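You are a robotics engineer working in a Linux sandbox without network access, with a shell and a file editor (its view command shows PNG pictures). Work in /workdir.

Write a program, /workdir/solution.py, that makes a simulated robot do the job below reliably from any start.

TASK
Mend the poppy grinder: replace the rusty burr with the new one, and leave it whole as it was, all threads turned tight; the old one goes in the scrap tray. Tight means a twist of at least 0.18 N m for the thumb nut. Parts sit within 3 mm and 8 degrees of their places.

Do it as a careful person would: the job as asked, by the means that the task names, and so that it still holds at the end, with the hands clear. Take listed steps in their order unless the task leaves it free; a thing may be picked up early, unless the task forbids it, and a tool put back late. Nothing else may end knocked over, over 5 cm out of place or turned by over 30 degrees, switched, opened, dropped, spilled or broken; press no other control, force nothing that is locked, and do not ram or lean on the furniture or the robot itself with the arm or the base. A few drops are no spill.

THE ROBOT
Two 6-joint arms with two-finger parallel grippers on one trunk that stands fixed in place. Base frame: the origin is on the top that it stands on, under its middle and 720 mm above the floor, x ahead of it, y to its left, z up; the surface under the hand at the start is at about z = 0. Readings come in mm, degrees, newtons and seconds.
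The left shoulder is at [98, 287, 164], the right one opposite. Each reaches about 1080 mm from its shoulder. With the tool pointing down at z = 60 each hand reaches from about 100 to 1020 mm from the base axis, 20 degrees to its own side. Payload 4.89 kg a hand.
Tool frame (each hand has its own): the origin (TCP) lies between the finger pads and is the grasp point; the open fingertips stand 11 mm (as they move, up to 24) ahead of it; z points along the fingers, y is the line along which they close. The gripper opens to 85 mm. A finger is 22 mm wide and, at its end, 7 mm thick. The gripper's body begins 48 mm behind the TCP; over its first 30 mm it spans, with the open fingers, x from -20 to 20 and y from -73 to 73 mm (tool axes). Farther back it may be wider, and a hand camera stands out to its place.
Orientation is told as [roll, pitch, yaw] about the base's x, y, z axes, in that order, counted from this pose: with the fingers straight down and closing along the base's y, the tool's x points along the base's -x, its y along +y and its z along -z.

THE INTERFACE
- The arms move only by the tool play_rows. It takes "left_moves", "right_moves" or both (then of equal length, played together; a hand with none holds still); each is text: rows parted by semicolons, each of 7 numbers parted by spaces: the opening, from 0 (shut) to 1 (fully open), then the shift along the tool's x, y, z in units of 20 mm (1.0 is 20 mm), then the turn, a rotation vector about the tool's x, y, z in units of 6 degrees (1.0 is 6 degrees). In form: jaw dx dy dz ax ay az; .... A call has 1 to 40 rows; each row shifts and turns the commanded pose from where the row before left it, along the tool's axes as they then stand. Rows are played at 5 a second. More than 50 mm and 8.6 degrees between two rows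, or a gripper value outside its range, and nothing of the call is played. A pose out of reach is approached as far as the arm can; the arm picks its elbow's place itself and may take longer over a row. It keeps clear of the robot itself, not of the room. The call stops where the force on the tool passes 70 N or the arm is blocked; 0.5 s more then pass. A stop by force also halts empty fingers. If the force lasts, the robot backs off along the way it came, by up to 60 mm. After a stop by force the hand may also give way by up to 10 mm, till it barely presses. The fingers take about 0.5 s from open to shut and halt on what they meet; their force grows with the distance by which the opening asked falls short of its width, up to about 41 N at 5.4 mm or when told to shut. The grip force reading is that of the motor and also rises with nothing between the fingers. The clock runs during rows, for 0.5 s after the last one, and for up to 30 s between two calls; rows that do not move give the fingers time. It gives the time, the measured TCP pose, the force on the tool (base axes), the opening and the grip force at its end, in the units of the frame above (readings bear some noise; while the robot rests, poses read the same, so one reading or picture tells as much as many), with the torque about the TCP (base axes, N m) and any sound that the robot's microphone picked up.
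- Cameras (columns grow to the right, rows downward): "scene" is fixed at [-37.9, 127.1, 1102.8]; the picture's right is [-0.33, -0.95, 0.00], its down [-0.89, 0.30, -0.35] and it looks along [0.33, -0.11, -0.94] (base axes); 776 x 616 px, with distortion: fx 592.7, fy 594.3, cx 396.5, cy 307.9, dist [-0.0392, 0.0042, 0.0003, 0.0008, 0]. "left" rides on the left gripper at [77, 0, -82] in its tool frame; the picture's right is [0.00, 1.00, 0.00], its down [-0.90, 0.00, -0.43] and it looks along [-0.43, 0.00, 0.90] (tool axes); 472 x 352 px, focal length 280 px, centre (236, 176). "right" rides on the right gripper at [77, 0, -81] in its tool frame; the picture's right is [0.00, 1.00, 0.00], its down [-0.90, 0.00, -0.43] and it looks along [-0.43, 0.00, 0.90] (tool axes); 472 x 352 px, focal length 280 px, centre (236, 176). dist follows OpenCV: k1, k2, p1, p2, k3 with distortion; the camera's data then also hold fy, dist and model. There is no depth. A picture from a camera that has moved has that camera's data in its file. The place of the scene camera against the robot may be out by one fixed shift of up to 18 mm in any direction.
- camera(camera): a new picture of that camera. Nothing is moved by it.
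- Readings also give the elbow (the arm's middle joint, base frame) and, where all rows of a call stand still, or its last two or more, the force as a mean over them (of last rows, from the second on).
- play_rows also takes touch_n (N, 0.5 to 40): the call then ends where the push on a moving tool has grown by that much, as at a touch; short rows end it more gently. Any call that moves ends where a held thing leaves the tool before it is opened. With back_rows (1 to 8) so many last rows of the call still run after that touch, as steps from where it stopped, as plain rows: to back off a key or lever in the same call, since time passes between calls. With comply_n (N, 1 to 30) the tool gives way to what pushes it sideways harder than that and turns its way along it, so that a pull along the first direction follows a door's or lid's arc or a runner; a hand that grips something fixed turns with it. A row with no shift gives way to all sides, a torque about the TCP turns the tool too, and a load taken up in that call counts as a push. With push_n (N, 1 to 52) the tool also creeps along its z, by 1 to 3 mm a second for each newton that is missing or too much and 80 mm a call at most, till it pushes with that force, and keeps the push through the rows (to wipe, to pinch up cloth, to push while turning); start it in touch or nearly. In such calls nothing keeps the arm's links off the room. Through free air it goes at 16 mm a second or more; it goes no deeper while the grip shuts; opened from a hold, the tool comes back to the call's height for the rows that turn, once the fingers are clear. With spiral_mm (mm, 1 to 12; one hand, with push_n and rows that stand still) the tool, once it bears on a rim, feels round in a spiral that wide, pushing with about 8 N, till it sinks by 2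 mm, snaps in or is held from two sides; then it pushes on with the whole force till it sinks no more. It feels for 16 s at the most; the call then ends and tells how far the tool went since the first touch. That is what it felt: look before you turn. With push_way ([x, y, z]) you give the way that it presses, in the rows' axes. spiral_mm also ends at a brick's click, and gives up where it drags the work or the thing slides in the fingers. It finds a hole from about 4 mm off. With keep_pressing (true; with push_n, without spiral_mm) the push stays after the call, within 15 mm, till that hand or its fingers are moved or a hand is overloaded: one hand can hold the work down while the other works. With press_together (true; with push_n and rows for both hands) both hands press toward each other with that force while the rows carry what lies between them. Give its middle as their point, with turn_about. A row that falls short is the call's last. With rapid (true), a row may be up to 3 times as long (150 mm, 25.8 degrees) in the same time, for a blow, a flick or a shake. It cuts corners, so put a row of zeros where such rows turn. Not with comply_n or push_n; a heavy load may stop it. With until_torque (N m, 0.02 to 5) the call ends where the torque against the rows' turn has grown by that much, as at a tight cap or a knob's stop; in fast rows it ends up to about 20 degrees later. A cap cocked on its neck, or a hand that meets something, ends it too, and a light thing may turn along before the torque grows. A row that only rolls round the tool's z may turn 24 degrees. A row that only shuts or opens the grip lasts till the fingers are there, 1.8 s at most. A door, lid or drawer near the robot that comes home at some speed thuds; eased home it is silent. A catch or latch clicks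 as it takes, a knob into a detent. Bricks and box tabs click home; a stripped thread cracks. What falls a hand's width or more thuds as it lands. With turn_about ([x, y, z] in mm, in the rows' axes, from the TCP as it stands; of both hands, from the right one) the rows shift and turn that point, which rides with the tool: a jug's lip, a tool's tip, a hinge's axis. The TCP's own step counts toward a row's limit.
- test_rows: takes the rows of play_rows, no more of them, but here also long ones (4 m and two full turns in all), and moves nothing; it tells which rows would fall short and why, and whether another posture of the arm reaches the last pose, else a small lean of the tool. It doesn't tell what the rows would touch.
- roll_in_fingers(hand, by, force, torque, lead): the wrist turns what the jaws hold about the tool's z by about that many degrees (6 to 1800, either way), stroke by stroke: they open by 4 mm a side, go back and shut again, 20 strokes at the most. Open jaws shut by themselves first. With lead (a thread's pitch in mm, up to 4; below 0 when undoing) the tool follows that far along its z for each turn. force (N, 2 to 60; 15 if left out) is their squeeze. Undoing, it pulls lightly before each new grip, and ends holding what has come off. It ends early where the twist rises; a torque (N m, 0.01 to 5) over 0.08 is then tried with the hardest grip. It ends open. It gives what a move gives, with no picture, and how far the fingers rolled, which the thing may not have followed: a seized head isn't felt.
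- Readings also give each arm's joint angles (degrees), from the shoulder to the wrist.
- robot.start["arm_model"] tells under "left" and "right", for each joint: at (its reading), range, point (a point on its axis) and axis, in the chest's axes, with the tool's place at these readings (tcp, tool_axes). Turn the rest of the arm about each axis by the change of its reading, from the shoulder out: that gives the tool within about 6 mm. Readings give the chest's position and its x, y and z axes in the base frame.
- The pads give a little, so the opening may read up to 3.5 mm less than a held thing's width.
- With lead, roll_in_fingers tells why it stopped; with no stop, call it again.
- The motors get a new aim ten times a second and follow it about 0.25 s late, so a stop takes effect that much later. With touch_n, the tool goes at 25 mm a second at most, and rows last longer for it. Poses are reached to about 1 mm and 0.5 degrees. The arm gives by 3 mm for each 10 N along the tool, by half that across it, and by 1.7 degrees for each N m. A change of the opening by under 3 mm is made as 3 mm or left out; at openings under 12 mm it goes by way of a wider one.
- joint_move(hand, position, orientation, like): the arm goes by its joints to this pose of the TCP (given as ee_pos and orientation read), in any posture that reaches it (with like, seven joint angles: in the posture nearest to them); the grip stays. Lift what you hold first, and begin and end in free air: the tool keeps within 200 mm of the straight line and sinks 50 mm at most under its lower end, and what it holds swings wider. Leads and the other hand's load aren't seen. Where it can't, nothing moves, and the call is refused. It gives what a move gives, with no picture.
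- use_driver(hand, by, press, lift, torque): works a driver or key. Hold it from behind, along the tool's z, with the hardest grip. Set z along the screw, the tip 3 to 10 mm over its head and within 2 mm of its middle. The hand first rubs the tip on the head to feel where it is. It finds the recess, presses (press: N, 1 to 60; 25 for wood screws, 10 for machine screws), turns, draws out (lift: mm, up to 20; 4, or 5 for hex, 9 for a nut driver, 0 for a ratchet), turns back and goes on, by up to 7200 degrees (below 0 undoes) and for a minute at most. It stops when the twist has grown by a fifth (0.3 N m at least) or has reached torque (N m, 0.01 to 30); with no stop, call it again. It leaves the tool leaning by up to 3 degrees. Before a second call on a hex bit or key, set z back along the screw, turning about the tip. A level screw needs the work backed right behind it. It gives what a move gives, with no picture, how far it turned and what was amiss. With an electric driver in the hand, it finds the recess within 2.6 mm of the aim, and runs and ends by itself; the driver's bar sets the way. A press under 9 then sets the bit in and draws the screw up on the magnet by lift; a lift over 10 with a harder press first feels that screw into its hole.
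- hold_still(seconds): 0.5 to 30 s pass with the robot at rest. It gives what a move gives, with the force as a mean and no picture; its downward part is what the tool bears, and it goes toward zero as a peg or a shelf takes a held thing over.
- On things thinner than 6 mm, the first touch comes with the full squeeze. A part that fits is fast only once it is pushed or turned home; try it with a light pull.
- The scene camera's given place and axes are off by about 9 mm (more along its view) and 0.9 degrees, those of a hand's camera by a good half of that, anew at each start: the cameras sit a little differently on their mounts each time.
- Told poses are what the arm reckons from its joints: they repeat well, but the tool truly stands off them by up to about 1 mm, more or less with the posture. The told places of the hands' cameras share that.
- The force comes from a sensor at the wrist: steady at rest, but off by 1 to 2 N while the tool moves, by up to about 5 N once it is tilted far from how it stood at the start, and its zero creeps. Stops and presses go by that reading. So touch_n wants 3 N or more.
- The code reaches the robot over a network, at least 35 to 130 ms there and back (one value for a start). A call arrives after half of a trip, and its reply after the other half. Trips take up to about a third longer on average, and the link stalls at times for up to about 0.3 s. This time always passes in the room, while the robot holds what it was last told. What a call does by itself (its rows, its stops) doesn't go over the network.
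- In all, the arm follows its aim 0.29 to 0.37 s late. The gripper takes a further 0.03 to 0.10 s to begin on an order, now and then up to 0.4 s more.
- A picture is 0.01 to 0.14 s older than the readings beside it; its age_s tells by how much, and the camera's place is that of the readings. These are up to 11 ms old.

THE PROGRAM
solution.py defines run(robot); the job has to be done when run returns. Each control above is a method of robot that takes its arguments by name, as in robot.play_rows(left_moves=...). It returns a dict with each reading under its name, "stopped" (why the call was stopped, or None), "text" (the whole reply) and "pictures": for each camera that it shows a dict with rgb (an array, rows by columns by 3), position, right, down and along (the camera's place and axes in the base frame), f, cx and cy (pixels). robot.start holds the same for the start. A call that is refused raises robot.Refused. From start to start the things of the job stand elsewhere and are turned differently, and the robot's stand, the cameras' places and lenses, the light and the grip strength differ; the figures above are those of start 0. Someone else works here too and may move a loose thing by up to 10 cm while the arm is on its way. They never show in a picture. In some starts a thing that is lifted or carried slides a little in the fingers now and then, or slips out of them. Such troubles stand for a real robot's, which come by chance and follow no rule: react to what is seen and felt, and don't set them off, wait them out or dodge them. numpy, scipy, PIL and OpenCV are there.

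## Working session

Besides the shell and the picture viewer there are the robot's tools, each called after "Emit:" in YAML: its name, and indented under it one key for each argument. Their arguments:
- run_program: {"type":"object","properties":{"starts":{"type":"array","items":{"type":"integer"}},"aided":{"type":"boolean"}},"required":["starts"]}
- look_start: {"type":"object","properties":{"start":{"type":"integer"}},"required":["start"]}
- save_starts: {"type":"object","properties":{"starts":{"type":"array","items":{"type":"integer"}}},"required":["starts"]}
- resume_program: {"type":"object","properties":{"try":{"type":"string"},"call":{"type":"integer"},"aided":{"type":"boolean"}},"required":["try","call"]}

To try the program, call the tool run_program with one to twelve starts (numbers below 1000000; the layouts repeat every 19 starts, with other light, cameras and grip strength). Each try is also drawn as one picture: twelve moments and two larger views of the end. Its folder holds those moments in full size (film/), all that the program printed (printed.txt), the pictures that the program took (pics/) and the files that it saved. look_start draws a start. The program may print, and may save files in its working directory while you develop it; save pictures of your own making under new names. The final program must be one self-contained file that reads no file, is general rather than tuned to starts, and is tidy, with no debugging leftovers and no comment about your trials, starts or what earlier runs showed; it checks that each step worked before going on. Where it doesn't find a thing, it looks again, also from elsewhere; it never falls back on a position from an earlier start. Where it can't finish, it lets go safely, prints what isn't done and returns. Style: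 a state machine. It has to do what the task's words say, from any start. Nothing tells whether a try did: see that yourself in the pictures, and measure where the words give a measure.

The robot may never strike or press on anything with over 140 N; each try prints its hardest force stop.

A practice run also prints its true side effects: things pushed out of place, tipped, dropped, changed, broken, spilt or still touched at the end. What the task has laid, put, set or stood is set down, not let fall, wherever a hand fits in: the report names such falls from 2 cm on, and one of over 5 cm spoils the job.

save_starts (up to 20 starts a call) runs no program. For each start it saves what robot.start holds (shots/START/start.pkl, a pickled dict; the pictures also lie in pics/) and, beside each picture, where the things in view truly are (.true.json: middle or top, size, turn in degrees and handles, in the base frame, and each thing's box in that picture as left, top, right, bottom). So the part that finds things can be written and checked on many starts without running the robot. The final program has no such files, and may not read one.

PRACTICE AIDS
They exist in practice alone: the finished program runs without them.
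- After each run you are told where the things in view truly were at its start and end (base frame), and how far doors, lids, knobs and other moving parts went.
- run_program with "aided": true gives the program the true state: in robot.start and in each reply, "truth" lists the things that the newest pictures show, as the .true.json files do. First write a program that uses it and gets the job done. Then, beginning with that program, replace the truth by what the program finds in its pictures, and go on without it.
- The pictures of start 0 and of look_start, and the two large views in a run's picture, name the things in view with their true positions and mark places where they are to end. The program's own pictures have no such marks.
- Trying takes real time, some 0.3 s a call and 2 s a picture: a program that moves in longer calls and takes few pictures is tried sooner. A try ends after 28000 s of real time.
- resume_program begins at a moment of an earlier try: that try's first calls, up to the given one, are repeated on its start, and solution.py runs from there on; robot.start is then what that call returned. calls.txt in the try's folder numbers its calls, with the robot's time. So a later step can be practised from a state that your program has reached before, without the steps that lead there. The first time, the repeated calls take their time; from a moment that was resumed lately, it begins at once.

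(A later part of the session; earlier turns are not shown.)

```bash
cd /workdir && awk '/== start_thread/{f=1} f' runs/010_start6/log.txt | cut -c1-190 | head -150
```

```text
== start_thread thumb nut
170 292.3 r40 162.9 101.1 132.6 | -0.1 0.0 -90.4 | F -0.4 0.2 0.6 | Tz 0.02 | g 29.6 until_torque=0.15   
171 293.5 r3  162.9 101.1 132.7 | -0.1 0.0 -90.5 | F -0.1 1.0 -8.8 | Tz -0.03 | g 29.6    
== screw_down thumb nut
172 298.4 r17 162.0 100.2 133.1 | 0.2 -0.1 -137.6 | F 0.8 -1.1 1.0 | Tz -0.03 | g 29.9    
173 302.3 r14 162.7 100.0 132.0 | 0.0 -0.3 -93.6 | F 1.9 -2.0 0.3 | Tz 0.01 | g 29.9 until_torque=0.12   
174 307.8 r17 162.2 100.5 131.7 | 0.2 -0.1 -137.4 | F 1.8 -3.2 1.0 | Tz -0.05 | g 29.6    
175 312.0 r14 162.4 100.2 130.5 | 0.1 -0.2 -93.4 | F 1.7 -1.6 0.5 | Tz 0.01 | g 29.6 until_torque=0.12   
176 316.9 r17 162.1 100.6 130.4 | 0.3 -0.1 -137.4 | F 1.6 -2.0 1.1 | Tz -0.01 | g 29.6    
177 320.9 r14 162.7 100.6 129.2 | 0.2 -0.1 -93.4 | F 2.3 -1.6 0.1 | Tz 0.02 | g 29.6 until_torque=0.12   
178 326.4 r17 162.6 100.9 129.3 | 0.2 -0.2 -137.0 | F 1.8 -2.4 0.7 | Tz -0.01 | g 29.6    
179 329.8 r14 162.4 100.5 128.6 | 0.2 -0.1 -93.2 | F 1.7 -2.0 0.3 | Tz 0.02 | g 29.6 until_torque=0.12   
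180 335.3 r17 162.4 100.6 128.5 | 0.2 -0.1 -136.9 | F 2.2 -2.7 0.5 | Tz 0.0 | g 29.6    
181 339.1 r14 162.4 101.0 127.3 | 0.0 0.0 -92.9 | F 2.2 -2.5 0.5 | Tz 0.02 | g 29.6 until_torque=0.12   
182 344.6 r17 162.5 101.2 127.4 | 0.3 -0.2 -137.0 | F 0.1 -0.4 0.7 | Tz 0.01 | g 29.6    
183 348.0 r14 162.5 101.0 126.3 | 0.0 0.2 -63.8 | F -1.0 -0.7 0.6 | Tz -0.14 | g 29.6 until_torque=0.12 the torque grew by the amount asked; the  
== tighten thumb nut
184 351.9 r15 162.4 101.1 126.2 | 0.0 0.0 -174.6 | F -0.6 0.1 0.3 | Tz -0.02 | g 44.5    
185 352.9 r1  162.4 101.1 126.2 | 0.0 0.0 -174.6 | F -0.4 0.2 0.2 | Tz -0.02 | g 44.5 seconds=0.5   
186 354.0 r1  162.4 101.1 126.2 | 0.0 0.0 -174.6 | F -0.6 0.2 0.1 | Tz -0.02 | g 44.5 seconds=0.5   
187 355.1 r1  162.4 101.1 126.2 | 0.0 0.0 -174.6 | F -0.4 0.2 0.2 | Tz -0.03 | g 44.5 seconds=0.5   
188 356.1 r1  162.4 101.1 126.2 | 0.0 0.0 -174.6 | F -0.4 0.2 0.3 | Tz -0.03 | g 44.5 seconds=0.5   
189 357.6 r3  162.4 100.9 126.7 | 0.1 0.0 -174.6 | F -0.6 -1.3 1.4 | Tz -0.06 | g 32.0    
190 359.0 r4  162.4 100.9 126.7 | 0.1 -0.1 175.7 | F -0.3 0.3 0.2 | Tz 0.09 | g 32.0    
191 360.5 r4  162.4 100.9 126.7 | 0.1 -0.1 165.6 | F -0.2 0.5 0.5 | Tz 0.1 | g 32.0    
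192 361.9 r4  162.4 100.9 126.6 | 0.1 -0.2 155.6 | F 0.0 0.3 0.4 | Tz 0.14 | g 32.0    
193 363.4 r4  162.3 100.9 126.5 | -0.1 -0.2 146.1 | F -0.2 0.1 0.3 | Tz 0.17 | g 32.0    
194 364.5 r1  162.3 100.9 126.5 | -0.1 -0.1 145.8 | F -0.1 0.0 0.2 | Tz 0.12 | g 32.0 seconds=0.5   
195 365.5 r1  162.3 100.9 126.5 | -0.1 -0.1 145.7 | F -0.4 0.3 0.3 | Tz 0.08 | g 32.0 seconds=0.5   
196 366.6 r1  162.3 100.9 126.5 | -0.1 -0.1 145.7 | F -0.3 -0.4 0.4 | Tz 0.07 | g 32.0 seconds=0.5   
197 367.7 r1  162.3 100.9 126.5 | -0.1 -0.1 145.7 | F -0.1 -0.3 0.4 | Tz 0.07 | g 32.0 seconds=0.5   
198 370.0 r4  162.2 101.2 125.7 | -0.1 -0.2 135.6 | F -0.1 0.3 -1.7 | Tz 0.05 | g 31.2    
199 371.4 r4  162.3 101.1 125.8 | 0.0 -0.3 125.5 | F -1.3 2.8 -2.4 | Tz -0.07 | g 29.9    
200 372.9 r4  162.3 101.1 125.8 | 0.0 0.1 115.7 | F -0.1 -0.1 -2.2 | Tz 0.19 | g 29.6    
201 373.9 r1  162.3 101.1 125.8 | 0.0 0.1 115.5 | F -0.4 0.5 -2.7 | Tz 0.09 | g 29.6 seconds=0.5   
202 375.0 r1  162.3 101.1 125.8 | 0.0 0.1 115.5 | F -0.8 0.0 -2.0 | Tz 0.09 | g 29.6 seconds=0.5   
203 376.0 r1  162.3 101.1 125.8 | 0.0 0.1 115.5 | F 0.0 0.0 -2.1 | Tz 0.06 | g 29.6 seconds=0.5   
204 377.1 r1  162.4 101.1 125.8 | 0.0 0.1 115.5 | F -1.1 -0.1 -1.8 | Tz 0.1 | g 29.6 seconds=0.5   
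205 378.6 r4  162.4 101.1 125.8 | 0.0 0.1 106.0 | F -0.5 0.0 -2.0 | Tz 0.22 | g 29.6    
206 379.6 r1  162.4 101.1 125.8 | 0.0 0.1 105.8 | F -1.9 -1.5 -0.1 | Tz 0.14 | g 29.6 seconds=0.5   
207 380.7 r1  162.4 101.1 125.8 | 0.0 0.1 105.8 | F 1.3 2.0 -4.4 | Tz 0.09 | g 29.6 seconds=0.5   
208 381.7 r1  162.4 101.1 125.8 | 0.0 0.1 105.7 | F 0.5 0.6 -2.3 | Tz 0.0 | g 29.6 seconds=0.5   
209 382.8 r1  162.4 101.1 125.8 | 0.1 0.1 105.7 | F -1.9 -1.2 -0.8 | Tz 0.1 | g 29.6 seconds=0.5   
210 384.3 r4  162.4 101.1 125.8 | 0.0 0.1 96.0 | F -0.8 0.1 -1.9 | Tz 0.23 | g 29.6    
211 385.3 r1  162.4 101.1 125.8 | 0.1 0.1 95.7 | F -1.6 0.4 -1.8 | Tz 0.19 | g 29.6 seconds=0.5   
212 386.4 r1  162.4 101.1 125.8 | 0.1 0.1 95.6 | F -1.2 -0.7 -0.8 | Tz 0.02 | g 29.6 seconds=0.5   
213 387.4 r1  162.4 101.1 125.8 | 0.0 0.1 95.6 | F -1.3 -0.7 -0.8 | Tz 0.0 | g 29.6 seconds=0.5   
214 388.5 r1  162.4 101.1 125.8 | 0.0 0.1 95.6 | F -0.2 -0.6 -1.0 | Tz -0.02 | g 29.6 seconds=0.5   
215 389.9 r4  162.4 101.1 125.8 | 0.0 0.1 86.2 | F -0.5 0.3 -2.5 | Tz 0.37 | g 29.6    
216 391.0 r1  162.4 101.1 125.8 | 0.1 0.1 85.9 | F 0.5 1.9 -4.2 | Tz 0.22 | g 29.6 seconds=0.5   
217 392.1 r1  162.4 101.1 125.8 | 0.0 0.1 85.8 | F 0.9 -0.1 -1.7 | Tz -0.01 | g 29.6 seconds=0.5   
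218 393.1 r1  162.4 101.1 125.8 | 0.1 0.1 85.8 | F -2.2 0.9 -2.0 | Tz 0.23 | g 29.6 seconds=0.5   
219 394.2 r1  162.4 101.1 125.8 | 0.0 0.1 85.8 | F 1.1 1.2 -3.1 | Tz -0.01 | g 29.6 seconds=0.5   
220 395.6 r4  162.4 101.1 125.8 | 0.0 0.1 76.2 | F -0.4 0.2 -2.3 | Tz 0.46 | g 29.6    
221 396.7 r1  162.4 101.1 125.8 | 0.0 0.1 75.8 | F 0.4 1.6 -3.9 | Tz 0.29 | g 29.6 seconds=0.5   
222 397.8 r1  162.4 101.1 125.8 | 0.0 0.1 75.7 | F -0.4 -1.1 -0.6 | Tz 0.02 | g 29.6 seconds=0.5   
223 398.8 r1  162.4 101.1 125.8 | 0.0 0.1 75.7 | F -2.1 0.7 -2.6 | Tz 0.23 | g 29.6 seconds=0.5   
224 399.9 r1  162.4 101.1 125.8 | 0.0 0.1 75.7 | F 1.2 0.2 -2.4 | Tz 0.06 | g 29.6 seconds=0.5   
225 401.3 r4  162.2 100.9 125.7 | 0.0 0.2 66.4 | F -0.1 -2.2 -1.4 | Tz 0.37 | g 29.9    
226 402.4 r1  162.3 101.0 125.7 | 0.0 0.2 66.0 | F -0.6 -2.8 -0.8 | Tz 0.16 | g 29.9 seconds=0.5   
227 403.5 r1  162.3 101.0 125.7 | 0.0 0.2 65.9 | F -0.1 -1.7 -1.2 | Tz 0.14 | g 29.9 seconds=0.5   
228 404.5 r1  162.3 101.0 125.7 | 0.0 0.1 65.9 | F 0.0 -1.8 -1.4 | Tz 0.12 | g 29.9 seconds=0.5   
229 405.6 r1  162.3 101.0 125.7 | 0.0 0.1 65.9 | F -0.4 -2.2 -0.5 | Tz 0.1 | g 29.9 seconds=0.5   
230 407.1 r4  162.6 101.5 125.6 | 0.0 0.1 56.4 | F -1.9 0.6 -2.3 | Tz 0.41 | g 30.7    
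231 408.1 r1  162.6 101.5 125.6 | 0.0 0.1 56.1 | F -2.2 0.0 -2.2 | Tz 0.22 | g 30.7 seconds=0.5   
232 409.2 r1  162.6 101.5 125.6 | 0.0 0.1 56.1 | F -1.2 1.2 -2.6 | Tz 0.23 | g 30.7 seconds=0.5   
233 410.2 r1  162.6 101.5 125.6 | 0.0 0.1 56.1 | F -2.3 1.1 -3.0 | Tz 0.24 | g 30.7 seconds=0.5   
234 411.3 r1  162.6 101.5 125.6 | 0.0 0.1 56.1 | F -1.3 -0.6 -1.2 | Tz 0.13 | g 30.7 seconds=0.5   
235 412.8 r4  162.6 101.1 125.5 | 0.0 0.0 45.9 | F -0.8 -1.2 -0.8 | Tz 0.22 | g 31.7    
236 413.8 r1  162.6 101.1 125.6 | 0.1 0.1 45.8 | F -1.6 0.7 -3.4 | Tz 0.25 | g 31.7 seconds=0.5   
237 414.9 r1  162.6 101.1 125.6 | 0.1 0.1 45.7 | F -0.7 -1.6 -1.3 | Tz 0.06 | g 31.7 seconds=0.5   
238 415.9 r1  162.6 101.1 125.6 | 0.1 0.1 45.7 | F -1.4 1.1 -3.8 | Tz 0.21 | g 31.7 seconds=0.5   
239 417.0 r1  162.6 101.2 125.6 | 0.0 0.1 45.7 | F -0.8 -1.6 -0.8 | Tz 0.01 | g 31.7 seconds=0.5   
240 418.5 r4  162.6 101.1 125.5 | 0.0 0.1 36.0 | F 0.1 0.3 -2.6 | Tz 0.18 | g 31.7    
241 419.5 r1  162.6 101.0 125.5 | 0.0 0.1 35.9 | F 0.2 -0.7 -1.2 | Tz 0.11 | g 31.7 seconds=0.5   
242 420.6 r1  162.6 101.0 125.5 | 0.0 0.1 35.9 | F -0.2 0.6 -1.7 | Tz 0.09 | g 31.7 seconds=0.5   
243 421.6 r1  162.6 101.0 125.5 | 0.1 0.1 35.8 | F -0.2 0.8 -2.9 | Tz 0.06 | g 31.7 seconds=0.5   
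244 422.7 r1  162.6 101.0 125.5 | 0.0 0.1 35.7 | F 0.8 -0.1 -1.7 | Tz -0.04 | g 31.7 seconds=0.5   
245 424.2 r4  162.6 100.9 125.6 | 0.0 0.2 25.4 | F -0.5 -0.5 -1.5 | Tz -0.03 | g 30.7    
246 425.6 r4  162.7 100.8 125.7 | 0.0 0.1 16.3 | F 0.0 0.0 -2.6 | Tz 0.43 | g 29.6    
247 426.7 r1  162.7 100.8 125.7 | 0.0 0.0 15.9 | F 1.2 2.0 -5.4 | Tz 0.25 | g 29.6 seconds=0.5   
248 427.8 r1  162.7 100.8 125.7 | 0.0 0.0 15.9 | F 1.3 2.1 -4.8 | Tz 0.21 | g 29.6 seconds=0.5   
249 428.8 r1  162.7 100.8 125.7 | 0.0 0.0 15.8 | F -1.0 -2.3 0.0 | Tz 0.25 | g 29.6 seconds=0.5   
250 429.9 r1  162.7 100.8 125.7 | 0.0 0.0 15.8 | F -0.4 0.0 -3.1 | Tz 0.18 | g 29.6 seconds=0.5   
251 431.3 r4  162.9 100.5 125.6 | 0.0 -0.2 6.2 | F 1.6 -2.2 -3.3 | Tz 0.42 | g 30.7    
252 432.4 r1  162.9 100.5 125.6 | 0.0 -0.2 5.9 | F 1.0 -3.2 -1.6 | Tz 0.29 | g 30.7 seconds=0.5   
253 433.4 r1  162.9 100.5 125.6 | 0.0 -0.2 5.8 | F 1.1 -3.0 -2.7 | Tz 0.22 | g 30.7 seconds=0.5   
254 434.5 r1  162.9 100.5 125.6 | 0.0 -0.2 5.8 | F 1.0 -2.3 -3.0 | Tz 0.21 | g 30.7 seconds=0.5   
255 435.6 r1  162.9 100.6 125.6 | 0.0 -0.2 5.8 | F 0.9 -3.3 -1.9 | Tz 0.2 | g 30.7 seconds=0.5   
256 437.0 r4  162.1 100.5 125.5 | 0.0 0.2 -4.0 | F -2.1 -1.5 -3.0 | Tz 0.29 | g 31.7    
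257 438.1 r1  162.1 100.6 125.5 | 0.0 0.3 -4.1 | F -3.1 -2.0 -3.0 | Tz 0.23 | g 31.7 seconds=0.5   
258 439.1 r1  162.2 100.6 125.5 | 0.0 0.3 -4.1 | F -4.3 -4.3 0.1 | Tz 0.21 | g 31.7 seconds=0.5   
259 440.2 r1  162.2 100.6 125.5 | 0.0 0.3 -4.2 | F -4.3 -4.3 0.2 | Tz 0.19 | g 31.7 seconds=0.5   
260 441.3 r1  162.2 100.6 125.5 | 0.0 0.3 -4.2 | F -3.6 -2.7 -0.9 | Tz 0.16 | g 31.7 seconds=0.5   
261 442.7 r4  163.7 100.1 125.5 | -0.1 -0.1 -14.1 | F -0.1 -3.8 -1.9 | Tz 0.24 | g 31.7    
262 443.8 r1  163.6 100.2 125.5 | -0.1 -0.1 -14.2 | F -0.2 -3.7 -1.4 | Tz 0.18 | g 31.7 seconds=0.5   
263 444.8 r1  163.6 100.2 125.5 | -0.1 -0.1 -14.3 | F -0.3 -4.3 -1.1 | Tz 0.16 | g 31.7 seconds=0.5   
264 445.9 r1  163.6 100.2 125.5 | -0.1 -0.1 -14.3 | F 0.1 -3.5 -2.3 | Tz 0.12 | g 31.7 seconds=0.5   
265 447.0 r1  163.6 100.2 125.5 | -0.1 -0.1 -14.4 | F 0.0 -4.2 -1.0 | Tz 0.08 | g 31.7 seconds=0.5   
266 448.4 r4  163.2 100.1 125.5 | -0.1 0.0 -24.3 | F 0.1 -3.2 -0.9 | Tz 0.0 | g 30.7    
267 449.9 r4  162.6 100.2 125.8 | -0.2 -0.1 -33.5 | F -0.7 -2.7 -1.7 | Tz 0.48 | g 29.6    
268 450.9 r1  162.6 100.2 125.8 | -0.2 -0.2 -33.7 | F 1.1 -1.1 -3.7 | Tz 0.22 | g 29.6 seconds=0.5   
269 452.2 r1  162.6 100.2 125.8 | -0.2 -0.2 -33.8 | F -1.1 -4.5 0.2 | Tz 0.31 | g 29.6 seconds=0.5   
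270 453.3 r1  162.6 100.2 125.8 | -0.2 -0.2 -33.8 | F 1.4 -0.3 -3.9 | Tz 0.21 | g 29.6 seconds=0.5   
271 454.4 r1  162.6 100.2 125.8 | -0.2 -0.2 -33.8 | F 2.1 -1.1 -4.3 | Tz 0.11 | g 29.6 seconds=0.5   
272 455.9 r4  162.8 100.7 125.8 | -0.2 -0.2 -43.7 | F -1.0 -3.0 0.3 | Tz 0.62 | g 29.9    
273 456.9 r1  162.8 100.7 125.8 | -0.1 -0.3 -44.0 | F 2.5 0.7 -5.0 | Tz 0.24 | g 29.9 seconds=0.5   
274 458.0 r1  162.8 100.7 125.8 | -0.1 -0.3 -44.1 | F 0.4 -2.4 -0.2 | Tz 0.19 | g 29.9 seconds=0.5   
275 459.1 r1  162.8 100.7 125.8 | -0.2 -0.3 -44.1 | F 0.7 -0.2 -3.2 | Tz 0.34 | g 29.9 seconds=0.5   
276 460.1 r1  162.7 100.7 125.8 | -0.1 -0.3 -44.1 | F 2.7 0.2 -4.1 | Tz 0.12 | g 29.9 seconds=0.5   
277 461.6 r4  162.2 101.1 125.7 | -0.1 0.2 -53.5 | F -1.5 -0.4 -1.2 | Tz 0.51 | g 31.2    
278 462.6 r1  162.2 101.1 125.7 | -0.1 0.2 -53.8 | F 0.0 0.1 -1.5 | Tz 0.23 | g 31.2 seconds=0.5   
279 463.9 r1  162.2 101.1 125.7 | -0.1 0.1 -53.9 | F -0.1 -0.2 -1.0 | Tz 0.17 | g 31.2 seconds=0.5   
280 464.9 r1  162.2 101.1 125.7 | -0.1 0.1 -53.9 | F -1.7 -1.2 0.2 | Tz 0.24 | g 31.2 seconds=0.5   
281 466.0 r1  162.2 101.1 125.7 | -0.1 0.2 -54.0 | F -1.5 -0.5 -1.3 | Tz 0.27 | g 31.2 seconds=0.5   
282 468.3 r4  162.2 101.0 125.6 | -0.1 0.2 -64.0 | F -1.8 3.9 -5.3 | Tz 0.18 | g 31.7    
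283 469.3 r1  162.2 101.0 125.6 | 0.0 0.2 -64.1 | F -1.8 3.4 -5.6 | Tz 0.12 | g 31.7 seconds=0.5   
284 470.4 r1  162.3 100.9 125.6 | 0.0 0.2 -64.1 | F -2.4 2.6 -4.4 | Tz 0.09 | g 32.0 seconds=0.5   
285 471.5 r1  162.3 100.9 125.6 | 0.0 0.2 -64.1 | F -1.1 3.8 -6.1 | Tz 0.07 | g 32.0 seconds=0.5   
286 472.5 r1  162.3 100.9 125.6 | 0.0 0.2 -64.2 | F -1.2 3.8 -6.3 | Tz 0.05 | g 32.0 seconds=0.5   
287 474.0 r4  162.4 100.3 125.7 | 0.0 0.1 -74.4 | F -0.2 1.0 -5.8 | Tz 0.17 | g 31.7    
288 475.1 r1  162.4 100.3 125.7 | 0.0 0.1 -74.5 | F -0.6 1.1 -6.0 | Tz 0.15 | g 31.7 seconds=0.5   
289 476.1 r1  162.4 100.3 125.7 | 0.0 0.1 -74.5 | F 0.5 1.5 -7.5 | Tz -0.03 | g 31.7 seconds=0.5   
290 477.2 r1  162.4 100.3 125.7 | 0.0 0.1 -74.6 | F -1.5 -0.4 -4.7 | Tz 0.01 | g 31.7 seconds=0.5   
291 478.2 r1  162.4 100.3 125.7 | 0.0 0.1 -74.6 | F 0.8 1.5 -7.7 | Tz -0.08 | g 31.7 seconds=0.5   
292 481.8 r5  162.6 100.5 161.6 | 0.0 0.1 -74.6 | F -0.9 0.0 0.4 | Tz -0.03 | g 51.2    
!! The thumb nut is tightened to 0.27 N m.
== inspect thumb nut
293 484.5 r10 162.6 100.6 160.4 | 0.2 0.0 95.7 | F -0.8 0.0 0.5 | Tz -0.03 | g 51.2    
        # crank 153.0 61.0 96.0 yaw -103.0 tilt 0 [77.0, 115.0]
        # collar 163.0 102.0 95.0 yaw -97.0 tilt 0 [89.0, 102.0]
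        # nut 162.0 101.0 110.0 yaw -112.0 tilt 0 [102.0, 118.0]
294   shot 47
       spot_on_post crank 162.1 101.3 78.0 yaw -103.5 tilt 1.0 s 0.68 e 0.60 c 0.78 v 1.00 err -0.6 0.4 0.3 dyaw -0.5 0.1s
295 486.0 r3  162.6 100.7 160.4 | 0.2 0.0 95.7 | F -0.8 -0.3 0.4 | Tz -0.03 | g 51.2    
296   shot 48
       spot_on_post thumb nut 162.1 101.0 101.9 yaw -85.2 tilt 0.1 s 0.77 e 0.63 c 0.98 v 1.00 err 0.1 0.0 -0.0 0.0s
297 488.4 r8  317.7 271.9 137.3 | -0.1 0.0 95.7 | F -0.6 -0.1 0.3 | Tz -0.04 | g 85.3    
298   shot 49
       spot scrap tray 319.7 268.9 12.0 yaw 94.8 tilt 0.0 s 0.66 e 0.76 c 0.50 v 1.00 err -0.3 -0.1 0.0 dyaw 0.8 0.1s
       spot rusty burr 319.2 268.2 16.0 yaw 65.7 tilt 0.0 s 0.80 e 0.66 c 1.00 v 1.00 err 0.2 0.2 -0.4 dyaw -4.3 0.1s
!! INSPECT: the work doesn't pass
== recover thumb nut
299 490.3 r5  317.5 271.7 180.0 | -0.1 0.0 95.7 | F -0.2 0.0 0.2 | Tz -0.04 | g 85.3    
300 492.6 r8  162.7 101.4 160.0 | -0.1 0.0 95.7 | F -0.5 0.1 0.6 | Tz -0.03 | g 50.4    
301   shot 50
       spot_on_post thumb nut 162.0 101.0 101.8 yaw -85.2 tilt 0.1 s 0.78 e 0.64 c 0.98 v 1.00 err 0.0 -0.0 -0.1 0.0s
== unscrew thumb nut
302 495.6 r11 162.8 101.6 161.9 | 0.0 -0.1 -92.3 | F -0.5 0.2 0.2 | Tz -0.02 | g 50.4    
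303 496.8 r3  162.9 101.6 156.8 | 0.0 -0.1 -92.3 | F -0.2 -0.3 0.3 | Tz -0.03 | g 50.4    
```

```bash
cd /workdir && awk '/== screw_down/{f=1} f' runs/010_start13/log.txt | cut -c1-190 | head -130
```

```text
== screw_down thumb nut
161 295.8 r17 209.2 96.7 133.1 | 0.3 -0.3 -142.3 | F 3.0 -1.6 0.0 | Tz -0.02 | g 29.6    
162 300.6 r14 209.4 96.5 131.8 | 0.1 0.0 -98.0 | F 2.6 -0.8 -0.5 | Tz 0.04 | g 29.6 until_torque=0.12   
163 305.5 r17 209.0 96.5 132.1 | 0.3 0.0 -142.3 | F 1.7 -3.6 0.6 | Tz -0.02 | g 29.6    
164 309.9 r14 209.2 96.4 131.0 | 0.2 -0.1 -98.3 | F 0.6 -4.4 -0.3 | Tz 0.05 | g 29.6 until_torque=0.12   
165 315.5 r17 209.4 97.1 131.1 | 0.2 -0.2 -142.1 | F 3.1 -1.2 0.3 | Tz 0.01 | g 29.6    
166 320.3 r14 209.2 96.9 129.8 | 0.2 0.0 -97.9 | F 2.5 0.0 0.7 | Tz 0.04 | g 29.6 until_torque=0.12   
167 325.3 r17 209.4 96.9 129.9 | 0.1 -0.4 -142.2 | F 1.3 -1.8 1.3 | Tz 0.04 | g 29.6    
168 328.8 r14 209.3 96.9 128.9 | 0.1 -0.2 -97.8 | F 3.5 -0.7 0.3 | Tz 0.05 | g 29.6 until_torque=0.12   
169 334.4 r17 209.3 96.8 129.0 | 0.0 0.0 -141.8 | F 2.1 -1.0 0.2 | Tz 0.04 | g 29.6    
170 338.0 r14 209.1 96.7 128.0 | 0.1 0.0 -97.8 | F 3.8 -0.1 0.2 | Tz 0.05 | g 29.6 until_torque=0.12   
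171 343.6 r17 209.2 96.9 127.7 | 0.2 -0.1 -141.7 | F 3.4 -1.4 0.4 | Tz 0.04 | g 29.6    
172 347.1 r14 208.9 96.9 126.6 | 0.2 0.1 -70.9 | F -0.3 -0.6 0.7 | Tz -0.12 | g 29.6 until_torque=0.12 the torque grew by the amount asked; the  
== tighten thumb nut
173 351.0 r15 209.8 97.0 126.5 | 0.1 -0.2 -178.3 | F 0.1 0.2 0.7 | Tz 0.01 | g 44.5    
174 352.1 r1  209.8 97.0 126.6 | 0.1 -0.2 -178.3 | F 0.2 0.2 0.5 | Tz 0.02 | g 44.5 seconds=0.5   
175 353.1 r1  209.8 97.0 126.6 | 0.1 -0.2 -178.4 | F 0.6 0.1 0.4 | Tz 0.02 | g 44.5 seconds=0.5   
176 354.2 r1  209.8 97.0 126.6 | 0.1 -0.2 -178.3 | F 0.5 0.0 0.3 | Tz 0.02 | g 44.5 seconds=0.5   
177 355.2 r1  209.8 97.0 126.6 | 0.1 -0.2 -178.4 | F 0.2 0.0 0.4 | Tz 0.01 | g 44.5 seconds=0.5   
178 356.8 r3  209.8 97.0 126.8 | 0.1 -0.2 -178.4 | F 0.6 0.1 1.2 | Tz 0.0 | g 31.6    
179 358.3 r4  209.8 96.9 126.7 | 0.1 -0.2 172.1 | F -0.9 1.0 0.5 | Tz 0.16 | g 31.6    
180 359.9 r4  209.8 96.8 126.7 | 0.1 -0.2 162.0 | F 0.3 -0.7 0.8 | Tz 0.17 | g 31.6    
181 361.4 r4  209.7 96.7 126.7 | 0.1 -0.2 152.1 | F 0.2 0.4 0.5 | Tz 0.18 | g 31.6    
182 362.9 r4  209.7 96.7 126.6 | 0.1 -0.3 142.4 | F 0.2 -0.5 -0.3 | Tz 0.25 | g 31.6    
183 364.0 r1  209.7 96.7 126.6 | 0.1 -0.3 142.2 | F 0.4 -0.7 0.1 | Tz 0.14 | g 31.6 seconds=0.5   
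184 365.1 r1  209.7 96.7 126.6 | 0.1 -0.3 142.2 | F 0.3 -0.6 0.0 | Tz 0.12 | g 31.6 seconds=0.5   
185 366.1 r1  209.7 96.7 126.6 | 0.1 -0.3 142.2 | F 0.3 -0.7 -0.1 | Tz 0.12 | g 31.6 seconds=0.5   
186 367.2 r1  209.7 96.7 126.6 | 0.1 -0.3 142.2 | F 0.2 -0.5 0.0 | Tz 0.11 | g 31.6 seconds=0.5   
187 368.7 r4  209.6 96.7 126.6 | 0.1 -0.1 132.1 | F 0.1 0.6 0.2 | Tz 0.28 | g 31.6    
188 369.8 r1  209.6 96.7 126.6 | 0.1 -0.1 131.9 | F 0.1 0.2 0.4 | Tz 0.18 | g 31.6 seconds=0.5   
189 370.8 r1  209.6 96.7 126.6 | 0.1 -0.1 131.9 | F 0.1 -0.1 1.2 | Tz 0.11 | g 31.6 seconds=0.5   
190 371.9 r1  209.6 96.7 126.6 | 0.1 -0.1 131.8 | F -0.7 0.1 0.8 | Tz 0.16 | g 31.6 seconds=0.5   
191 373.0 r1  209.6 96.6 126.6 | 0.0 0.0 131.8 | F 0.4 0.0 0.3 | Tz 0.09 | g 31.6 seconds=0.5   
192 374.5 r4  209.5 96.6 126.5 | 0.0 0.0 122.5 | F 0.1 0.3 -0.5 | Tz 0.32 | g 31.6    
193 375.6 r1  209.5 96.6 126.5 | 0.0 0.0 122.2 | F -0.2 0.0 -0.3 | Tz 0.18 | g 31.6 seconds=0.5   
194 376.6 r1  209.5 96.6 126.5 | 0.0 0.0 122.2 | F 0.0 0.0 -0.5 | Tz 0.15 | g 31.6 seconds=0.5   
195 377.7 r1  209.5 96.6 126.5 | 0.0 0.0 122.2 | F 0.2 0.2 -0.6 | Tz 0.14 | g 31.6 seconds=0.5   
196 378.8 r1  209.5 96.6 126.5 | 0.0 -0.1 122.2 | F -0.1 -0.1 -0.4 | Tz 0.14 | g 31.6 seconds=0.5   
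197 380.3 r4  209.4 96.6 126.3 | 0.0 -0.1 112.4 | F 0.2 0.5 0.3 | Tz 0.35 | g 32.0    
198 381.4 r1  209.4 96.6 126.3 | 0.0 -0.1 112.1 | F 1.3 0.7 0.2 | Tz 0.16 | g 32.0 seconds=0.5   
199 382.4 r1  209.4 96.6 126.2 | 0.0 -0.1 112.0 | F 0.2 0.2 0.8 | Tz 0.11 | g 32.0 seconds=0.5   
200 383.5 r1  209.4 96.6 126.2 | 0.0 0.0 112.0 | F -0.6 -0.7 1.7 | Tz 0.12 | g 32.0 seconds=0.5   
201 384.5 r1  209.4 96.6 126.2 | 0.0 -0.1 111.9 | F -0.8 -0.3 1.5 | Tz 0.12 | g 32.0 seconds=0.5   
202 387.0 r4  209.2 96.5 125.7 | 0.0 0.0 102.0 | F 0.7 -1.4 0.5 | Tz 0.13 | g 31.6    
203 388.5 r4  209.1 96.8 125.9 | 0.0 0.1 91.9 | F -2.2 -1.9 -0.1 | Tz 0.09 | g 30.4    
204 390.2 r4  209.1 96.6 125.9 | 0.0 0.1 82.6 | F 2.4 -0.1 -0.2 | Tz 0.22 | g 29.6    
205 391.3 r1  209.1 96.6 126.0 | 0.1 0.1 82.2 | F -1.5 0.6 -0.1 | Tz 0.23 | g 29.6 seconds=0.5   
206 392.3 r1  209.1 96.6 126.0 | 0.1 0.1 82.1 | F 0.7 1.8 -0.5 | Tz 0.25 | g 29.6 seconds=0.5   
207 393.4 r1  209.1 96.6 126.0 | 0.1 0.1 82.1 | F 2.0 0.2 0.1 | Tz -0.07 | g 29.6 seconds=0.5   
208 394.5 r1  209.1 96.6 126.0 | 0.1 0.1 82.1 | F -0.7 -0.3 0.4 | Tz 0.06 | g 29.6 seconds=0.5   
209 396.0 r4  209.1 96.6 126.0 | 0.2 0.1 72.6 | F -1.5 1.3 0.5 | Tz 0.59 | g 29.6    
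210 397.1 r1  209.1 96.6 126.0 | 0.1 0.1 72.2 | F -0.3 -0.1 0.1 | Tz 0.34 | g 29.6 seconds=0.5   
211 398.1 r1  209.1 96.7 126.0 | 0.1 0.1 72.1 | F 2.7 -0.6 -0.6 | Tz -0.03 | g 29.6 seconds=0.5   
212 399.2 r1  209.1 96.7 126.0 | 0.1 0.1 72.0 | F 1.7 -0.5 0.7 | Tz -0.01 | g 29.6 seconds=0.5   
213 400.2 r1  209.2 96.7 126.0 | 0.1 0.1 72.0 | F -1.1 2.2 -1.8 | Tz 0.28 | g 29.6 seconds=0.5   
214 402.7 r4  209.3 96.6 126.0 | 0.1 0.1 62.2 | F 1.8 3.1 -5.7 | Tz 0.09 | g 29.6    
215 404.2 r4  209.2 96.9 126.0 | 0.1 0.2 52.6 | F -1.3 0.4 -6.0 | Tz 0.51 | g 29.6    
216 405.3 r1  209.7 96.9 126.0 | 0.0 0.2 52.0 | F 3.2 -1.1 -4.8 | Tz 0.02 | g 29.6 seconds=0.5   
217 406.4 r1  209.7 97.0 126.0 | -0.1 0.2 52.0 | F -0.6 -3.2 -1.8 | Tz 0.01 | g 29.6 seconds=0.5   
218 407.4 r1  209.7 97.0 126.0 | -0.1 0.1 52.0 | F 3.2 2.9 -7.4 | Tz 0.21 | g 29.6 seconds=0.5   
219 408.4 r1  209.7 97.0 126.0 | -0.1 0.2 52.0 | F 1.7 -2.9 -1.3 | Tz -0.03 | g 29.6 seconds=0.5   
220 410.0 r4  209.1 96.8 126.0 | 0.0 0.2 42.4 | F 0.0 -0.1 -4.5 | Tz 0.42 | g 29.6    
221 411.0 r1  209.2 96.7 126.0 | 0.0 0.2 42.0 | F -0.8 -0.6 -3.9 | Tz 0.47 | g 29.6 seconds=0.5   
222 412.1 r1  209.2 96.7 126.0 | 0.0 0.2 42.0 | F 0.3 -3.9 -3.1 | Tz 0.1 | g 29.6 seconds=0.5   
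223 413.2 r1  209.3 96.7 126.0 | 0.0 0.2 41.9 | F -0.2 -0.1 -6.3 | Tz 0.27 | g 29.6 seconds=0.5   
224 414.2 r1  209.2 96.7 126.0 | 0.0 0.2 41.9 | F 0.5 -0.3 -5.5 | Tz 0.24 | g 29.6 seconds=0.5   
225 415.8 r4  209.0 96.9 126.0 | -0.1 0.2 32.8 | F 0.8 0.8 -4.9 | Tz 0.38 | g 29.6    
226 416.8 r1  209.0 96.7 126.0 | -0.1 0.3 32.4 | F -1.1 -3.2 -2.5 | Tz 0.32 | g 29.6 seconds=0.5   
227 417.9 r1  209.1 96.6 126.0 | 0.0 0.3 32.3 | F 1.8 1.2 -6.6 | Tz 0.19 | g 29.6 seconds=0.5   
228 418.9 r1  209.1 96.6 126.0 | 0.1 0.3 32.3 | F -0.2 -1.9 -2.0 | Tz 0.19 | g 29.6 seconds=0.5   
229 420.0 r1  209.1 96.5 126.0 | 0.1 0.3 32.3 | F 1.2 -0.1 -6.8 | Tz 0.17 | g 29.6 seconds=0.5   
230 421.5 r4  209.4 96.8 126.0 | 0.1 0.2 22.6 | F 1.5 0.6 -5.1 | Tz 0.47 | g 29.6    
231 422.6 r1  209.4 96.8 126.0 | 0.0 0.1 22.4 | F 1.4 0.0 -5.3 | Tz 0.2 | g 29.6 seconds=0.5   
232 423.6 r1  209.5 96.7 126.0 | 0.0 0.1 22.2 | F 0.4 1.6 -6.1 | Tz 0.33 | g 29.6 seconds=0.5   
233 424.7 r1  209.5 96.7 126.0 | 0.0 0.1 22.2 | F 1.2 1.3 -6.1 | Tz 0.34 | g 29.6 seconds=0.5   
234 425.8 r1  209.5 96.7 126.0 | 0.0 0.1 22.2 | F 2.7 1.4 -5.3 | Tz 0.27 | g 29.6 seconds=0.5   
235 429.5 r5  209.3 96.4 161.9 | 0.0 0.1 21.8 | F 0.0 -0.4 0.1 | Tz 0.01 | g 50.3    
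!! The thumb nut is tightened to 0.31 N m.
== inspect thumb nut
236 431.4 r6  209.5 97.0 160.0 | 0.0 0.0 95.0 | F 0.2 0.2 0.9 | Tz 0.01 | g 50.3    
        # crank 186.0 62.0 96.0 yaw -125.0 tilt 0 [77.0, 115.0]
        # collar 210.0 96.0 95.0 yaw -136.0 tilt 0 [89.0, 102.0]
        # nut 210.0 96.0 110.0 yaw -134.0 tilt 0 [102.0, 118.0]
237   shot 41
       spot_on_post crank 210.0 97.7 78.2 yaw -126.0 tilt 4.6 s 0.62 e 0.51 c 0.78 v 1.00 err -0.8 1.6 -2.2 dyaw -1.0 0.1s
238 433.0 r3  209.5 97.0 160.0 | 0.0 0.0 94.9 | F -0.1 0.0 0.7 | Tz 0.01 | g 50.3    
239   shot 42
       spot_on_post thumb nut 209.3 97.0 101.3 yaw -87.1 tilt 0.1 s 0.78 e 0.64 c 1.00 v 1.00 err -0.7 1.0 -0.6 0.0s
240 435.5 r8  367.0 265.5 136.9 | 0.0 0.0 94.9 | F 0.5 -0.2 0.4 | Tz 0.02 | g 85.0    
241   shot 43
       spot scrap tray 370.9 259.2 12.0 yaw 90.7 tilt 0.0 s 0.57 e 0.64 c 0.48 v 1.00 err -1.1 0.2 0.0 dyaw -2.3 0.1s
       spot rusty burr 372.9 250.2 16.0 yaw 25.2 tilt 0.0 s 0.78 e 0.63 c 1.00 v 1.00 err -0.1 0.2 -0.4 dyaw -4.8 0.1s
!! INSPECT: the work doesn't pass
== recover thumb nut
242 437.4 r5  366.8 265.6 180.3 | -0.1 0.0 94.9 | F 0.5 0.4 -0.1 | Tz -0.01 | g 85.0    
243 439.8 r8  209.5 97.3 160.0 | -0.1 0.0 94.9 | F 0.4 0.4 0.4 | Tz 0.02 | g 50.3    
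244   shot 44
       spot_on_post thumb nut 209.4 96.9 101.6 yaw -87.1 tilt 0.2 s 0.78 e 0.65 c 0.98 v 1.00 err -0.5 0.9 -0.3 0.0s
== unscrew thumb nut
245 442.9 r11 209.5 97.3 162.0 | -0.2 0.1 -96.2 | F -0.1 0.3 0.4 | Tz 0.0 | g 50.3    
246 444.2 r3  209.4 97.4 156.7 | -0.2 0.1 -96.2 | F 0.4 0.5 0.9 | Tz 0.02 | g 50.3    
247 445.6 r3  208.9 96.4 155.8 | -0.2 0.1 -96.2 | F 0.5 0.4 0.9 | Tz 0.03 | g 50.3    
248 447.7 r7  209.2 97.4 125.9 | -0.2 0.1 -96.2 | F 1.1 0.2 0.8 | Tz 0.01 | g 50.3 touch_n=7   
249 450.1 r3  209.7 97.1 126.5 | -0.2 0.1 -96.2 | F 2.2 -0.7 1.0 | Tz -0.01 | g 31.6    
250 454.5 r18 210.0 97.0 127.0 | -0.2 0.1 -140.4 | F 0.1 0.7 -11.9 | Tz 0.0 | g 30.0    
251 459.6 r18 209.8 97.3 128.0 | 0.0 0.1 -96.4 | F 2.9 0.4 0.6 | Tz 0.01 | g 30.0    
252 463.9 r18 210.1 96.9 129.0 | -0.2 0.1 -140.4 | F 0.5 0.7 -8.4 | Tz 0.02 | g 30.0    
253 469.1 r18 209.7 97.0 128.7 | 0.0 0.1 -96.4 | F 0.2 0.3 0.7 | Tz 0.02 | g 29.6    
254 473.4 r18 210.1 97.1 129.9 | 0.0 0.1 -140.4 | F 1.5 0.0 -8.9 | Tz 0.01 | g 29.6    
255 479.2 r18 209.9 97.3 129.8 | -0.2 0.1 -96.5 | F 0.3 0.0 0.7 | Tz 0.04 | g 29.6    
256 483.6 r18 210.1 97.0 130.9 | -0.2 0.1 -140.6 | F 0.4 0.8 -9.2 | Tz -0.01 | g 29.6    
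257 488.7 r18 209.7 97.3 130.9 | 0.0 0.0 -96.5 | F 0.1 -0.6 0.1 | Tz -0.01 | g 29.6    
258 493.1 r18 210.0 97.2 132.3 | -0.1 0.1 -140.7 | F 0.7 0.8 -9.2 | Tz 0.0 | g 29.6    
259 498.9 r18 209.6 97.1 132.4 | -0.1 0.0 -96.8 | F 0.3 0.2 0.4 | Tz -0.01 | g 30.0    
260 503.3 r18 210.0 97.1 133.4 | -0.2 0.0 -140.9 | F 0.3 1.1 -9.2 | Tz -0.03 | g 30.0    
261 509.1 r18 209.8 97.5 133.4 | -0.2 0.1 -96.7 | F 0.1 0.1 0.2 | Tz 0.01 | g 30.0    
262 513.5 r18 210.1 97.0 134.5 | -0.1 0.2 -140.8 | F 1.0 0.6 -8.6 | Tz -0.01 | g 30.0    
263 518.6 r18 209.8 96.9 134.3 | -0.3 -0.1 -96.6 | F -0.8 0.4 0.1 | Tz 0.04 | g 30.0    
264 523.0 r18 209.6 96.9 138.3 | 0.1 0.1 -140.8 | F 0.4 -0.1 0.2 | Tz 0.0 | g 30.0    
265 524.7 r5  209.6 97.1 150.9 | 0.1 0.1 -140.9 | F 0.4 0.5 0.5 | Tz 0.0 | g 30.0    
        # crank 188.0 59.0 93.0 yaw -120.0 tilt 6 [68.0, 118.0]
        # collar 209.0 96.0 97.0 yaw -128.0 tilt 6 [89.0, 105.0]
        # nut 210.0 97.0 134.0 yaw -161.0 tilt 0 [126.0, 142.0]
266   shot 45
       spot_in_hand thumb nut 209.8 97.1 126.3 yaw -85.6 tilt 0.2 s 0.72 e 0.56 c 0.99 v 0.67 err -0.2 0.1 0.4 0.0s
== put_aside thumb nut
267 528.7 r15 393.2 113.9 64.3 | 0.1 -0.1 61.8 | F -0.1 -0.1 0.9 | Tz 0.02 | g 29.6    
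        # nut 393.0 114.0 47.0 yaw 41.0 tilt 1 [38.0, 55.0]
268   shot 46
       spot_in_hand thumb nut 393.1 113.9 38.7 yaw 117.1 tilt 0.2 s 0.74 e 0.60 c 0.98 v 0.67 err 0.1 -0.1 -0.2 0.0s
```

```bash
cd /workdir && for s in 6 13 17; do echo "=== $s"; grep -n -B14 -A8 -m1 'fell short' runs/010_start$s/log.txt | cut -c1-170; done; tail -5 runs/010_start17/calls.txt | cut -c1-600
```

```text
=== 6
555-       spot crank 197.8 97.6 25.0 yaw -76.7 tilt 0.9 s 0.63 e 0.39 c 1.00 v 1.00 err 10.3 -9.9 -51.7 dyaw -0.7 1.1s
556-391 626.8 r7  206.7 57.4 142.4 | -0.2 0.1 -87.0 | F -0.5 -0.3 0.7 | Tz -0.02 | g 85.3    
557-392   shot 87
558-       spot crank 201.4 75.8 40.9 yaw -72.3 tilt 89.7 s 0.50 e 0.25 c 1.00 v 1.00 err -0.4 -36.9 -55.9 dyaw 3.7 0.3s
559-393 629.2 r7  292.9 51.8 300.3 | -0.2 0.4 -72.5 | F -0.3 0.0 0.0 | Tz -0.03 | g 85.3    
560-394   shot 88
561-       spot crank 238.7 83.1 40.1 yaw -104.1 tilt 86.5 s 0.60 e 0.42 c 1.00 v 1.00 err 14.6 -20.8 -56.2 dyaw -28.1 0.8s
562-395 632.2 r7  210.6 46.4 142.7 | -0.1 0.4 -72.6 | F -0.7 -0.2 0.5 | Tz -0.04 | g 85.3    
563-396   shot 89
564-       spot crank 184.3 63.2 26.9 yaw -85.8 tilt 91.6 s 0.51 e 0.27 c 1.00 v 1.00 err 8.4 -44.5 -70.5 dyaw -9.8 0.3s
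565-397 635.2 r12 35.1 352.2 299.0 | 0.1 0.2 -36.2 | F -0.4 0.1 0.4 | Tz -0.04 | g 85.3    
566-398   shot 90
567-       spot crank None
568-399 638.6 r12 391.5 207.0 297.7 | -0.2 0.1 -67.0 | F -0.7 -0.1 0.3 | Tz -0.04 | g 85.3    
569:!! FETCH: the arm fell short of its aim
570-== recover crank
571-400 639.8 r3  391.4 207.1 302.6 | -0.2 0.1 -67.0 | F -0.7 0.2 0.3 | Tz -0.04 | g 85.3    
572-!! RECOVER: the arm fell short of its aim
573-== recover crank
574-401 641.1 r3  391.2 206.9 306.9 | -0.2 0.1 -67.0 | F -0.6 0.0 0.2 | Tz -0.04 | g 85.3    
575-!! RECOVER: the arm fell short of its aim
576-== recover crank
577-402 642.3 r3  391.1 207.2 312.4 | -0.2 0.1 -67.0 | F -0.5 0.2 0.1 | Tz -0.06 | g 85.3    
=== 13
571-        # collar 208.0 96.0 95.0 yaw -147.0 tilt 0 [89.0, 102.0]
572-        # nut 208.0 96.0 110.0 yaw 112.0 tilt 0 [102.0, 118.0]
573-415   shot 64
574-       spot_on_post crank 208.5 97.0 78.3 yaw -77.4 tilt 0.4 s 0.65 e 0.59 c 0.75 v 1.00 err -0.7 1.3 1.5 dyaw -0.4 0.1s
575-416 776.4 r3  209.1 96.5 159.7 | -0.2 0.1 95.3 | F -0.3 0.2 0.5 | Tz 0.0 | g 50.3    
576-417   shot 65
577-       spot_on_post thumb nut 208.3 96.8 101.8 yaw -87.1 tilt 0.3 s 0.77 e 0.63 c 0.97 v 1.00 err 0.3 0.8 -0.1 0.0s
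578-418 779.0 r8  364.0 266.4 136.8 | -0.2 0.1 95.3 | F 0.1 -0.6 0.4 | Tz 0.01 | g 85.0    
579-419   shot 66
580-       spot scrap tray 371.5 260.0 12.0 yaw 92.4 tilt 0.0 s 0.67 e 0.79 c 0.48 v 1.00 err -0.5 1.0 0.0 dyaw -0.6 0.1s
581-       spot rusty burr 372.8 250.4 16.0 yaw 27.2 tilt 0.0 s 0.79 e 0.65 c 1.00 v 1.00 err -0.2 0.4 -0.4 dyaw -2.8 0.1s
582-!! INSPECT: the work doesn't pass
583-== recover thumb nut
584-420 780.9 r5  363.8 266.3 180.4 | -0.2 0.0 95.3 | F 0.5 -0.4 -0.1 | Tz -0.02 | g 85.0    
585:!! RECOVER: the arm fell short of its aim
586-== recover thumb nut
587-421 782.3 r3  363.7 266.5 185.0 | -0.2 0.1 95.3 | F 0.4 -0.1 -0.4 | Tz -0.01 | g 85.0    
588-!! RECOVER: the arm fell short of its aim
589-== recover thumb nut
590-422 783.6 r3  363.7 266.3 189.9 | -0.2 0.1 95.3 | F 0.4 -0.7 -0.5 | Tz -0.02 | g 85.0    
591-!! RECOVER: the arm fell short of its aim
592-== recover thumb nut
593-423 784.9 r3  364.0 266.5 195.0 | -0.2 0.0 95.3 | F 0.7 0.0 0.6 | Tz -0.02 | g 85.0    
=== 17
325-221 419.2 r1  264.3 62.3 126.3 | 0.0 0.0 106.6 | F 1.9 0.4 0.2 | Tz 0.19 | g 30.0 seconds=0.5   
326-222 421.1 r5  264.1 61.8 161.9 | 0.0 0.0 106.1 | F 0.4 -0.1 -0.7 | Tz -0.01 | g 51.2    
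327-!! The thumb nut is tightened to 0.34 N m.
328-== inspect thumb nut
329-223 422.6 r4  264.2 62.1 160.2 | 0.0 0.0 87.6 | F 0.2 -0.6 -0.2 | Tz -0.01 | g 51.2    
330-        # crank 262.0 21.0 96.0 yaw -94.0 tilt 0 [77.0, 115.0]
331-        # collar 265.0 62.0 95.0 yaw -138.0 tilt 0 [89.0, 102.0]
332-        # nut 264.0 62.0 110.0 yaw -47.0 tilt 180 [102.0, 118.0]
333-224   shot 46
334-       spot_on_post crank 264.3 61.8 77.1 yaw -94.4 tilt 1.1 s 0.60 e 0.50 c 0.74 v 1.00 err -0.8 0.6 0.8 dyaw -0.4 0.1s
335-225 424.2 r3  264.2 62.1 160.2 | 0.0 0.0 87.6 | F 0.3 -0.5 -0.3 | Tz -0.01 | g 51.2    
336-226   shot 47
337-       spot_on_post thumb nut 264.3 62.1 97.9 yaw -96.3 tilt 0.2 s 0.75 e 0.58 c 1.00 v 1.00 err 0.3 0.2 -4.0 0.0s
338-227 426.9 r9  389.8 274.1 136.8 | 0.0 0.0 87.6 | F 0.1 -0.7 0.2 | Tz 0.0 | g 85.3    
339:!! INSPECT: the arm fell short of its aim
340-== recover thumb nut
341-228 428.6 r5  389.7 273.7 179.3 | 0.0 0.0 87.6 | F 0.6 -0.4 -0.8 | Tz 0.0 | g 85.3    
342-!! RECOVER: the arm fell short of its aim
343-== recover thumb nut
344-229 429.9 r3  389.6 273.9 184.4 | 0.0 0.0 87.6 | F 0.4 -0.1 -0.4 | Tz -0.01 | g 85.3    
345-!! RECOVER: the arm fell short of its aim
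346-== recover thumb nut
347-230 431.2 r3  389.8 273.9 189.5 | 0.0 0.0 87.6 | F 0.1 0.4 -0.6 | Tz -0.02 | g 85.3    
237 440.4 s play_rows
238 441.8 s play_rows
239 443.1 s play_rows
240 444.4 s play_rows
241 445.7 s play_rows
```

```bash
cd /workdir && for s in 0 1 4 6 10 13 14 16 17 18; do echo "=== $s"; awk '/== tighten/{f=1;n++} /== inspect/{f=0} f&&n==1' runs/010_start$s/log.txt | grep ' r4 ' | awk '{printf "%s/%s/%s ", $10, $18, $21} END{print ""}'; done
```

```text
=== 0
164.1/0.1/29.6 154.0/0.16/29.6 144.1/0.15/29.6 134.2/0.18/29.6 124.2/0.22/29.6 114.4/0.33/29.6 104.3/0.31/29.6 94.6/0.41/29.6 84.5/0.53/29.6 74.9/0.54/29.6 
=== 1
161.9/0.09/29.7 151.8/0.1/29.7 142.0/0.13/29.7 132.1/0.17/29.7 122.2/0.19/29.7 112.1/0.25/29.7 102.2/0.32/29.7 92.5/0.41/29.7 82.5/0.42/29.7 72.7/0.59/29.7 63.0/0.75/29.7 
=== 4
165.9/0.17/29.7 155.9/0.16/29.7 146.0/0.15/29.7 135.9/0.22/29.7 126.0/0.24/29.7 116.2/0.27/29.7 106.3/0.29/29.7 96.5/0.36/29.7 86.2/0.35/29.7 76.6/0.57/30.0 66.4/0.57/30.5 56.2/0.31/31.6 46.1/0.2/31.9 35.8/0.0/31.1 26.1/0.22/29.7 16.3/0.43/30.8 6.2/0.26/31.6 -4.0/0.22/31.6 -14.3/0.02/30.8 -23.6/0.55/29.7 -33.5/0.42/31.1 -44.0/0.23/31.9 -54.1/0.18/31.6 -64.4/-0.08/30.5 -73.3/0.45/30.0 
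=== 6
175.7/0.09/32.0 165.6/0.1/32.0 155.6/0.14/32.0 146.1/0.17/32.0 135.6/0.05/31.2 125.5/-0.07/29.9 115.7/0.19/29.6 106.0/0.22/29.6 96.0/0.23/29.6 86.2/0.37/29.6 76.2/0.46/29.6 66.4/0.37/29.9 56.4/0.41/30.7 45.9/0.22/31.7 36.0/0.18/31.7 25.4/-0.03/30.7 16.3/0.43/29.6 6.2/0.42/30.7 -4.0/0.29/31.7 -14.1/0.24/31.7 -24.3/0.0/30.7 -33.5/0.48/29.6 -43.7/0.62/29.9 -53.5/0.51/31.2 -64.0/0.18/31.7 -74.4/0.17/31.7 
=== 10
166.1/0.13/31.7 155.9/0.09/30.7 146.3/0.25/29.6 136.4/0.21/29.6 126.1/0.11/29.6 116.3/0.19/29.6 106.5/0.31/29.6 96.4/0.38/29.6 86.6/0.41/29.6 76.9/0.49/29.9 
=== 13
172.1/0.16/31.6 162.0/0.17/31.6 152.1/0.18/31.6 142.4/0.25/31.6 132.1/0.28/31.6 122.5/0.32/31.6 112.4/0.35/32.0 102.0/0.13/31.6 91.9/0.09/30.4 82.6/0.22/29.6 72.6/0.59/29.6 62.2/0.09/29.6 52.6/0.51/29.6 42.4/0.42/29.6 32.8/0.38/29.6 22.6/0.47/29.6 
=== 14
171.7/0.14/31.7 161.6/0.16/31.7 151.6/0.2/31.7 142.0/0.29/31.7 132.0/0.34/31.7 121.9/0.3/31.7 112.0/0.32/31.7 101.9/0.32/32.0 91.7/0.09/31.4 81.9/0.38/29.7 72.2/0.51/29.7 62.6/0.49/29.7 
=== 16
164.9/0.09/31.1 155.0/0.07/29.7 145.2/0.12/29.7 135.2/0.17/29.7 125.1/0.19/29.7 115.3/0.21/29.7 105.5/0.21/29.7 95.6/0.28/29.7 85.7/0.4/29.7 75.8/0.46/29.7 66.0/0.57/30.1 
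=== 17
166.5/0.2/31.5 156.9/0.3/31.5 146.6/0.28/31.9 136.4/0.11/31.5 125.9/-0.12/30.4 116.9/0.44/29.6 107.1/0.47/30.0 
=== 18
168.1/0.13/32.0 157.8/0.14/32.0 148.2/0.15/32.0 138.3/0.2/32.0 127.9/0.12/31.2 117.9/0.12/30.0 108.2/0.15/29.6 98.4/0.21/29.6 88.4/0.35/29.6 78.6/0.4/29.6 68.6/0.48/29.6 58.8/0.51/30.0 48.2/0.22/31.2 38.3/0.26/32.0 28.2/0.16/31.6 17.6/-0.05/30.0 8.7/0.59/30.4 -1.5/0.36/31.6 -11.7/0.29/32.0 -21.9/0.13/31.2 -32.0/0.15/30.0 -41.3/0.45/30.4 -51.7/0.37/31.6 -61.8/0.27/32.0 -72.0/0.06/31.2 -81.6/0.32/29.6 
```

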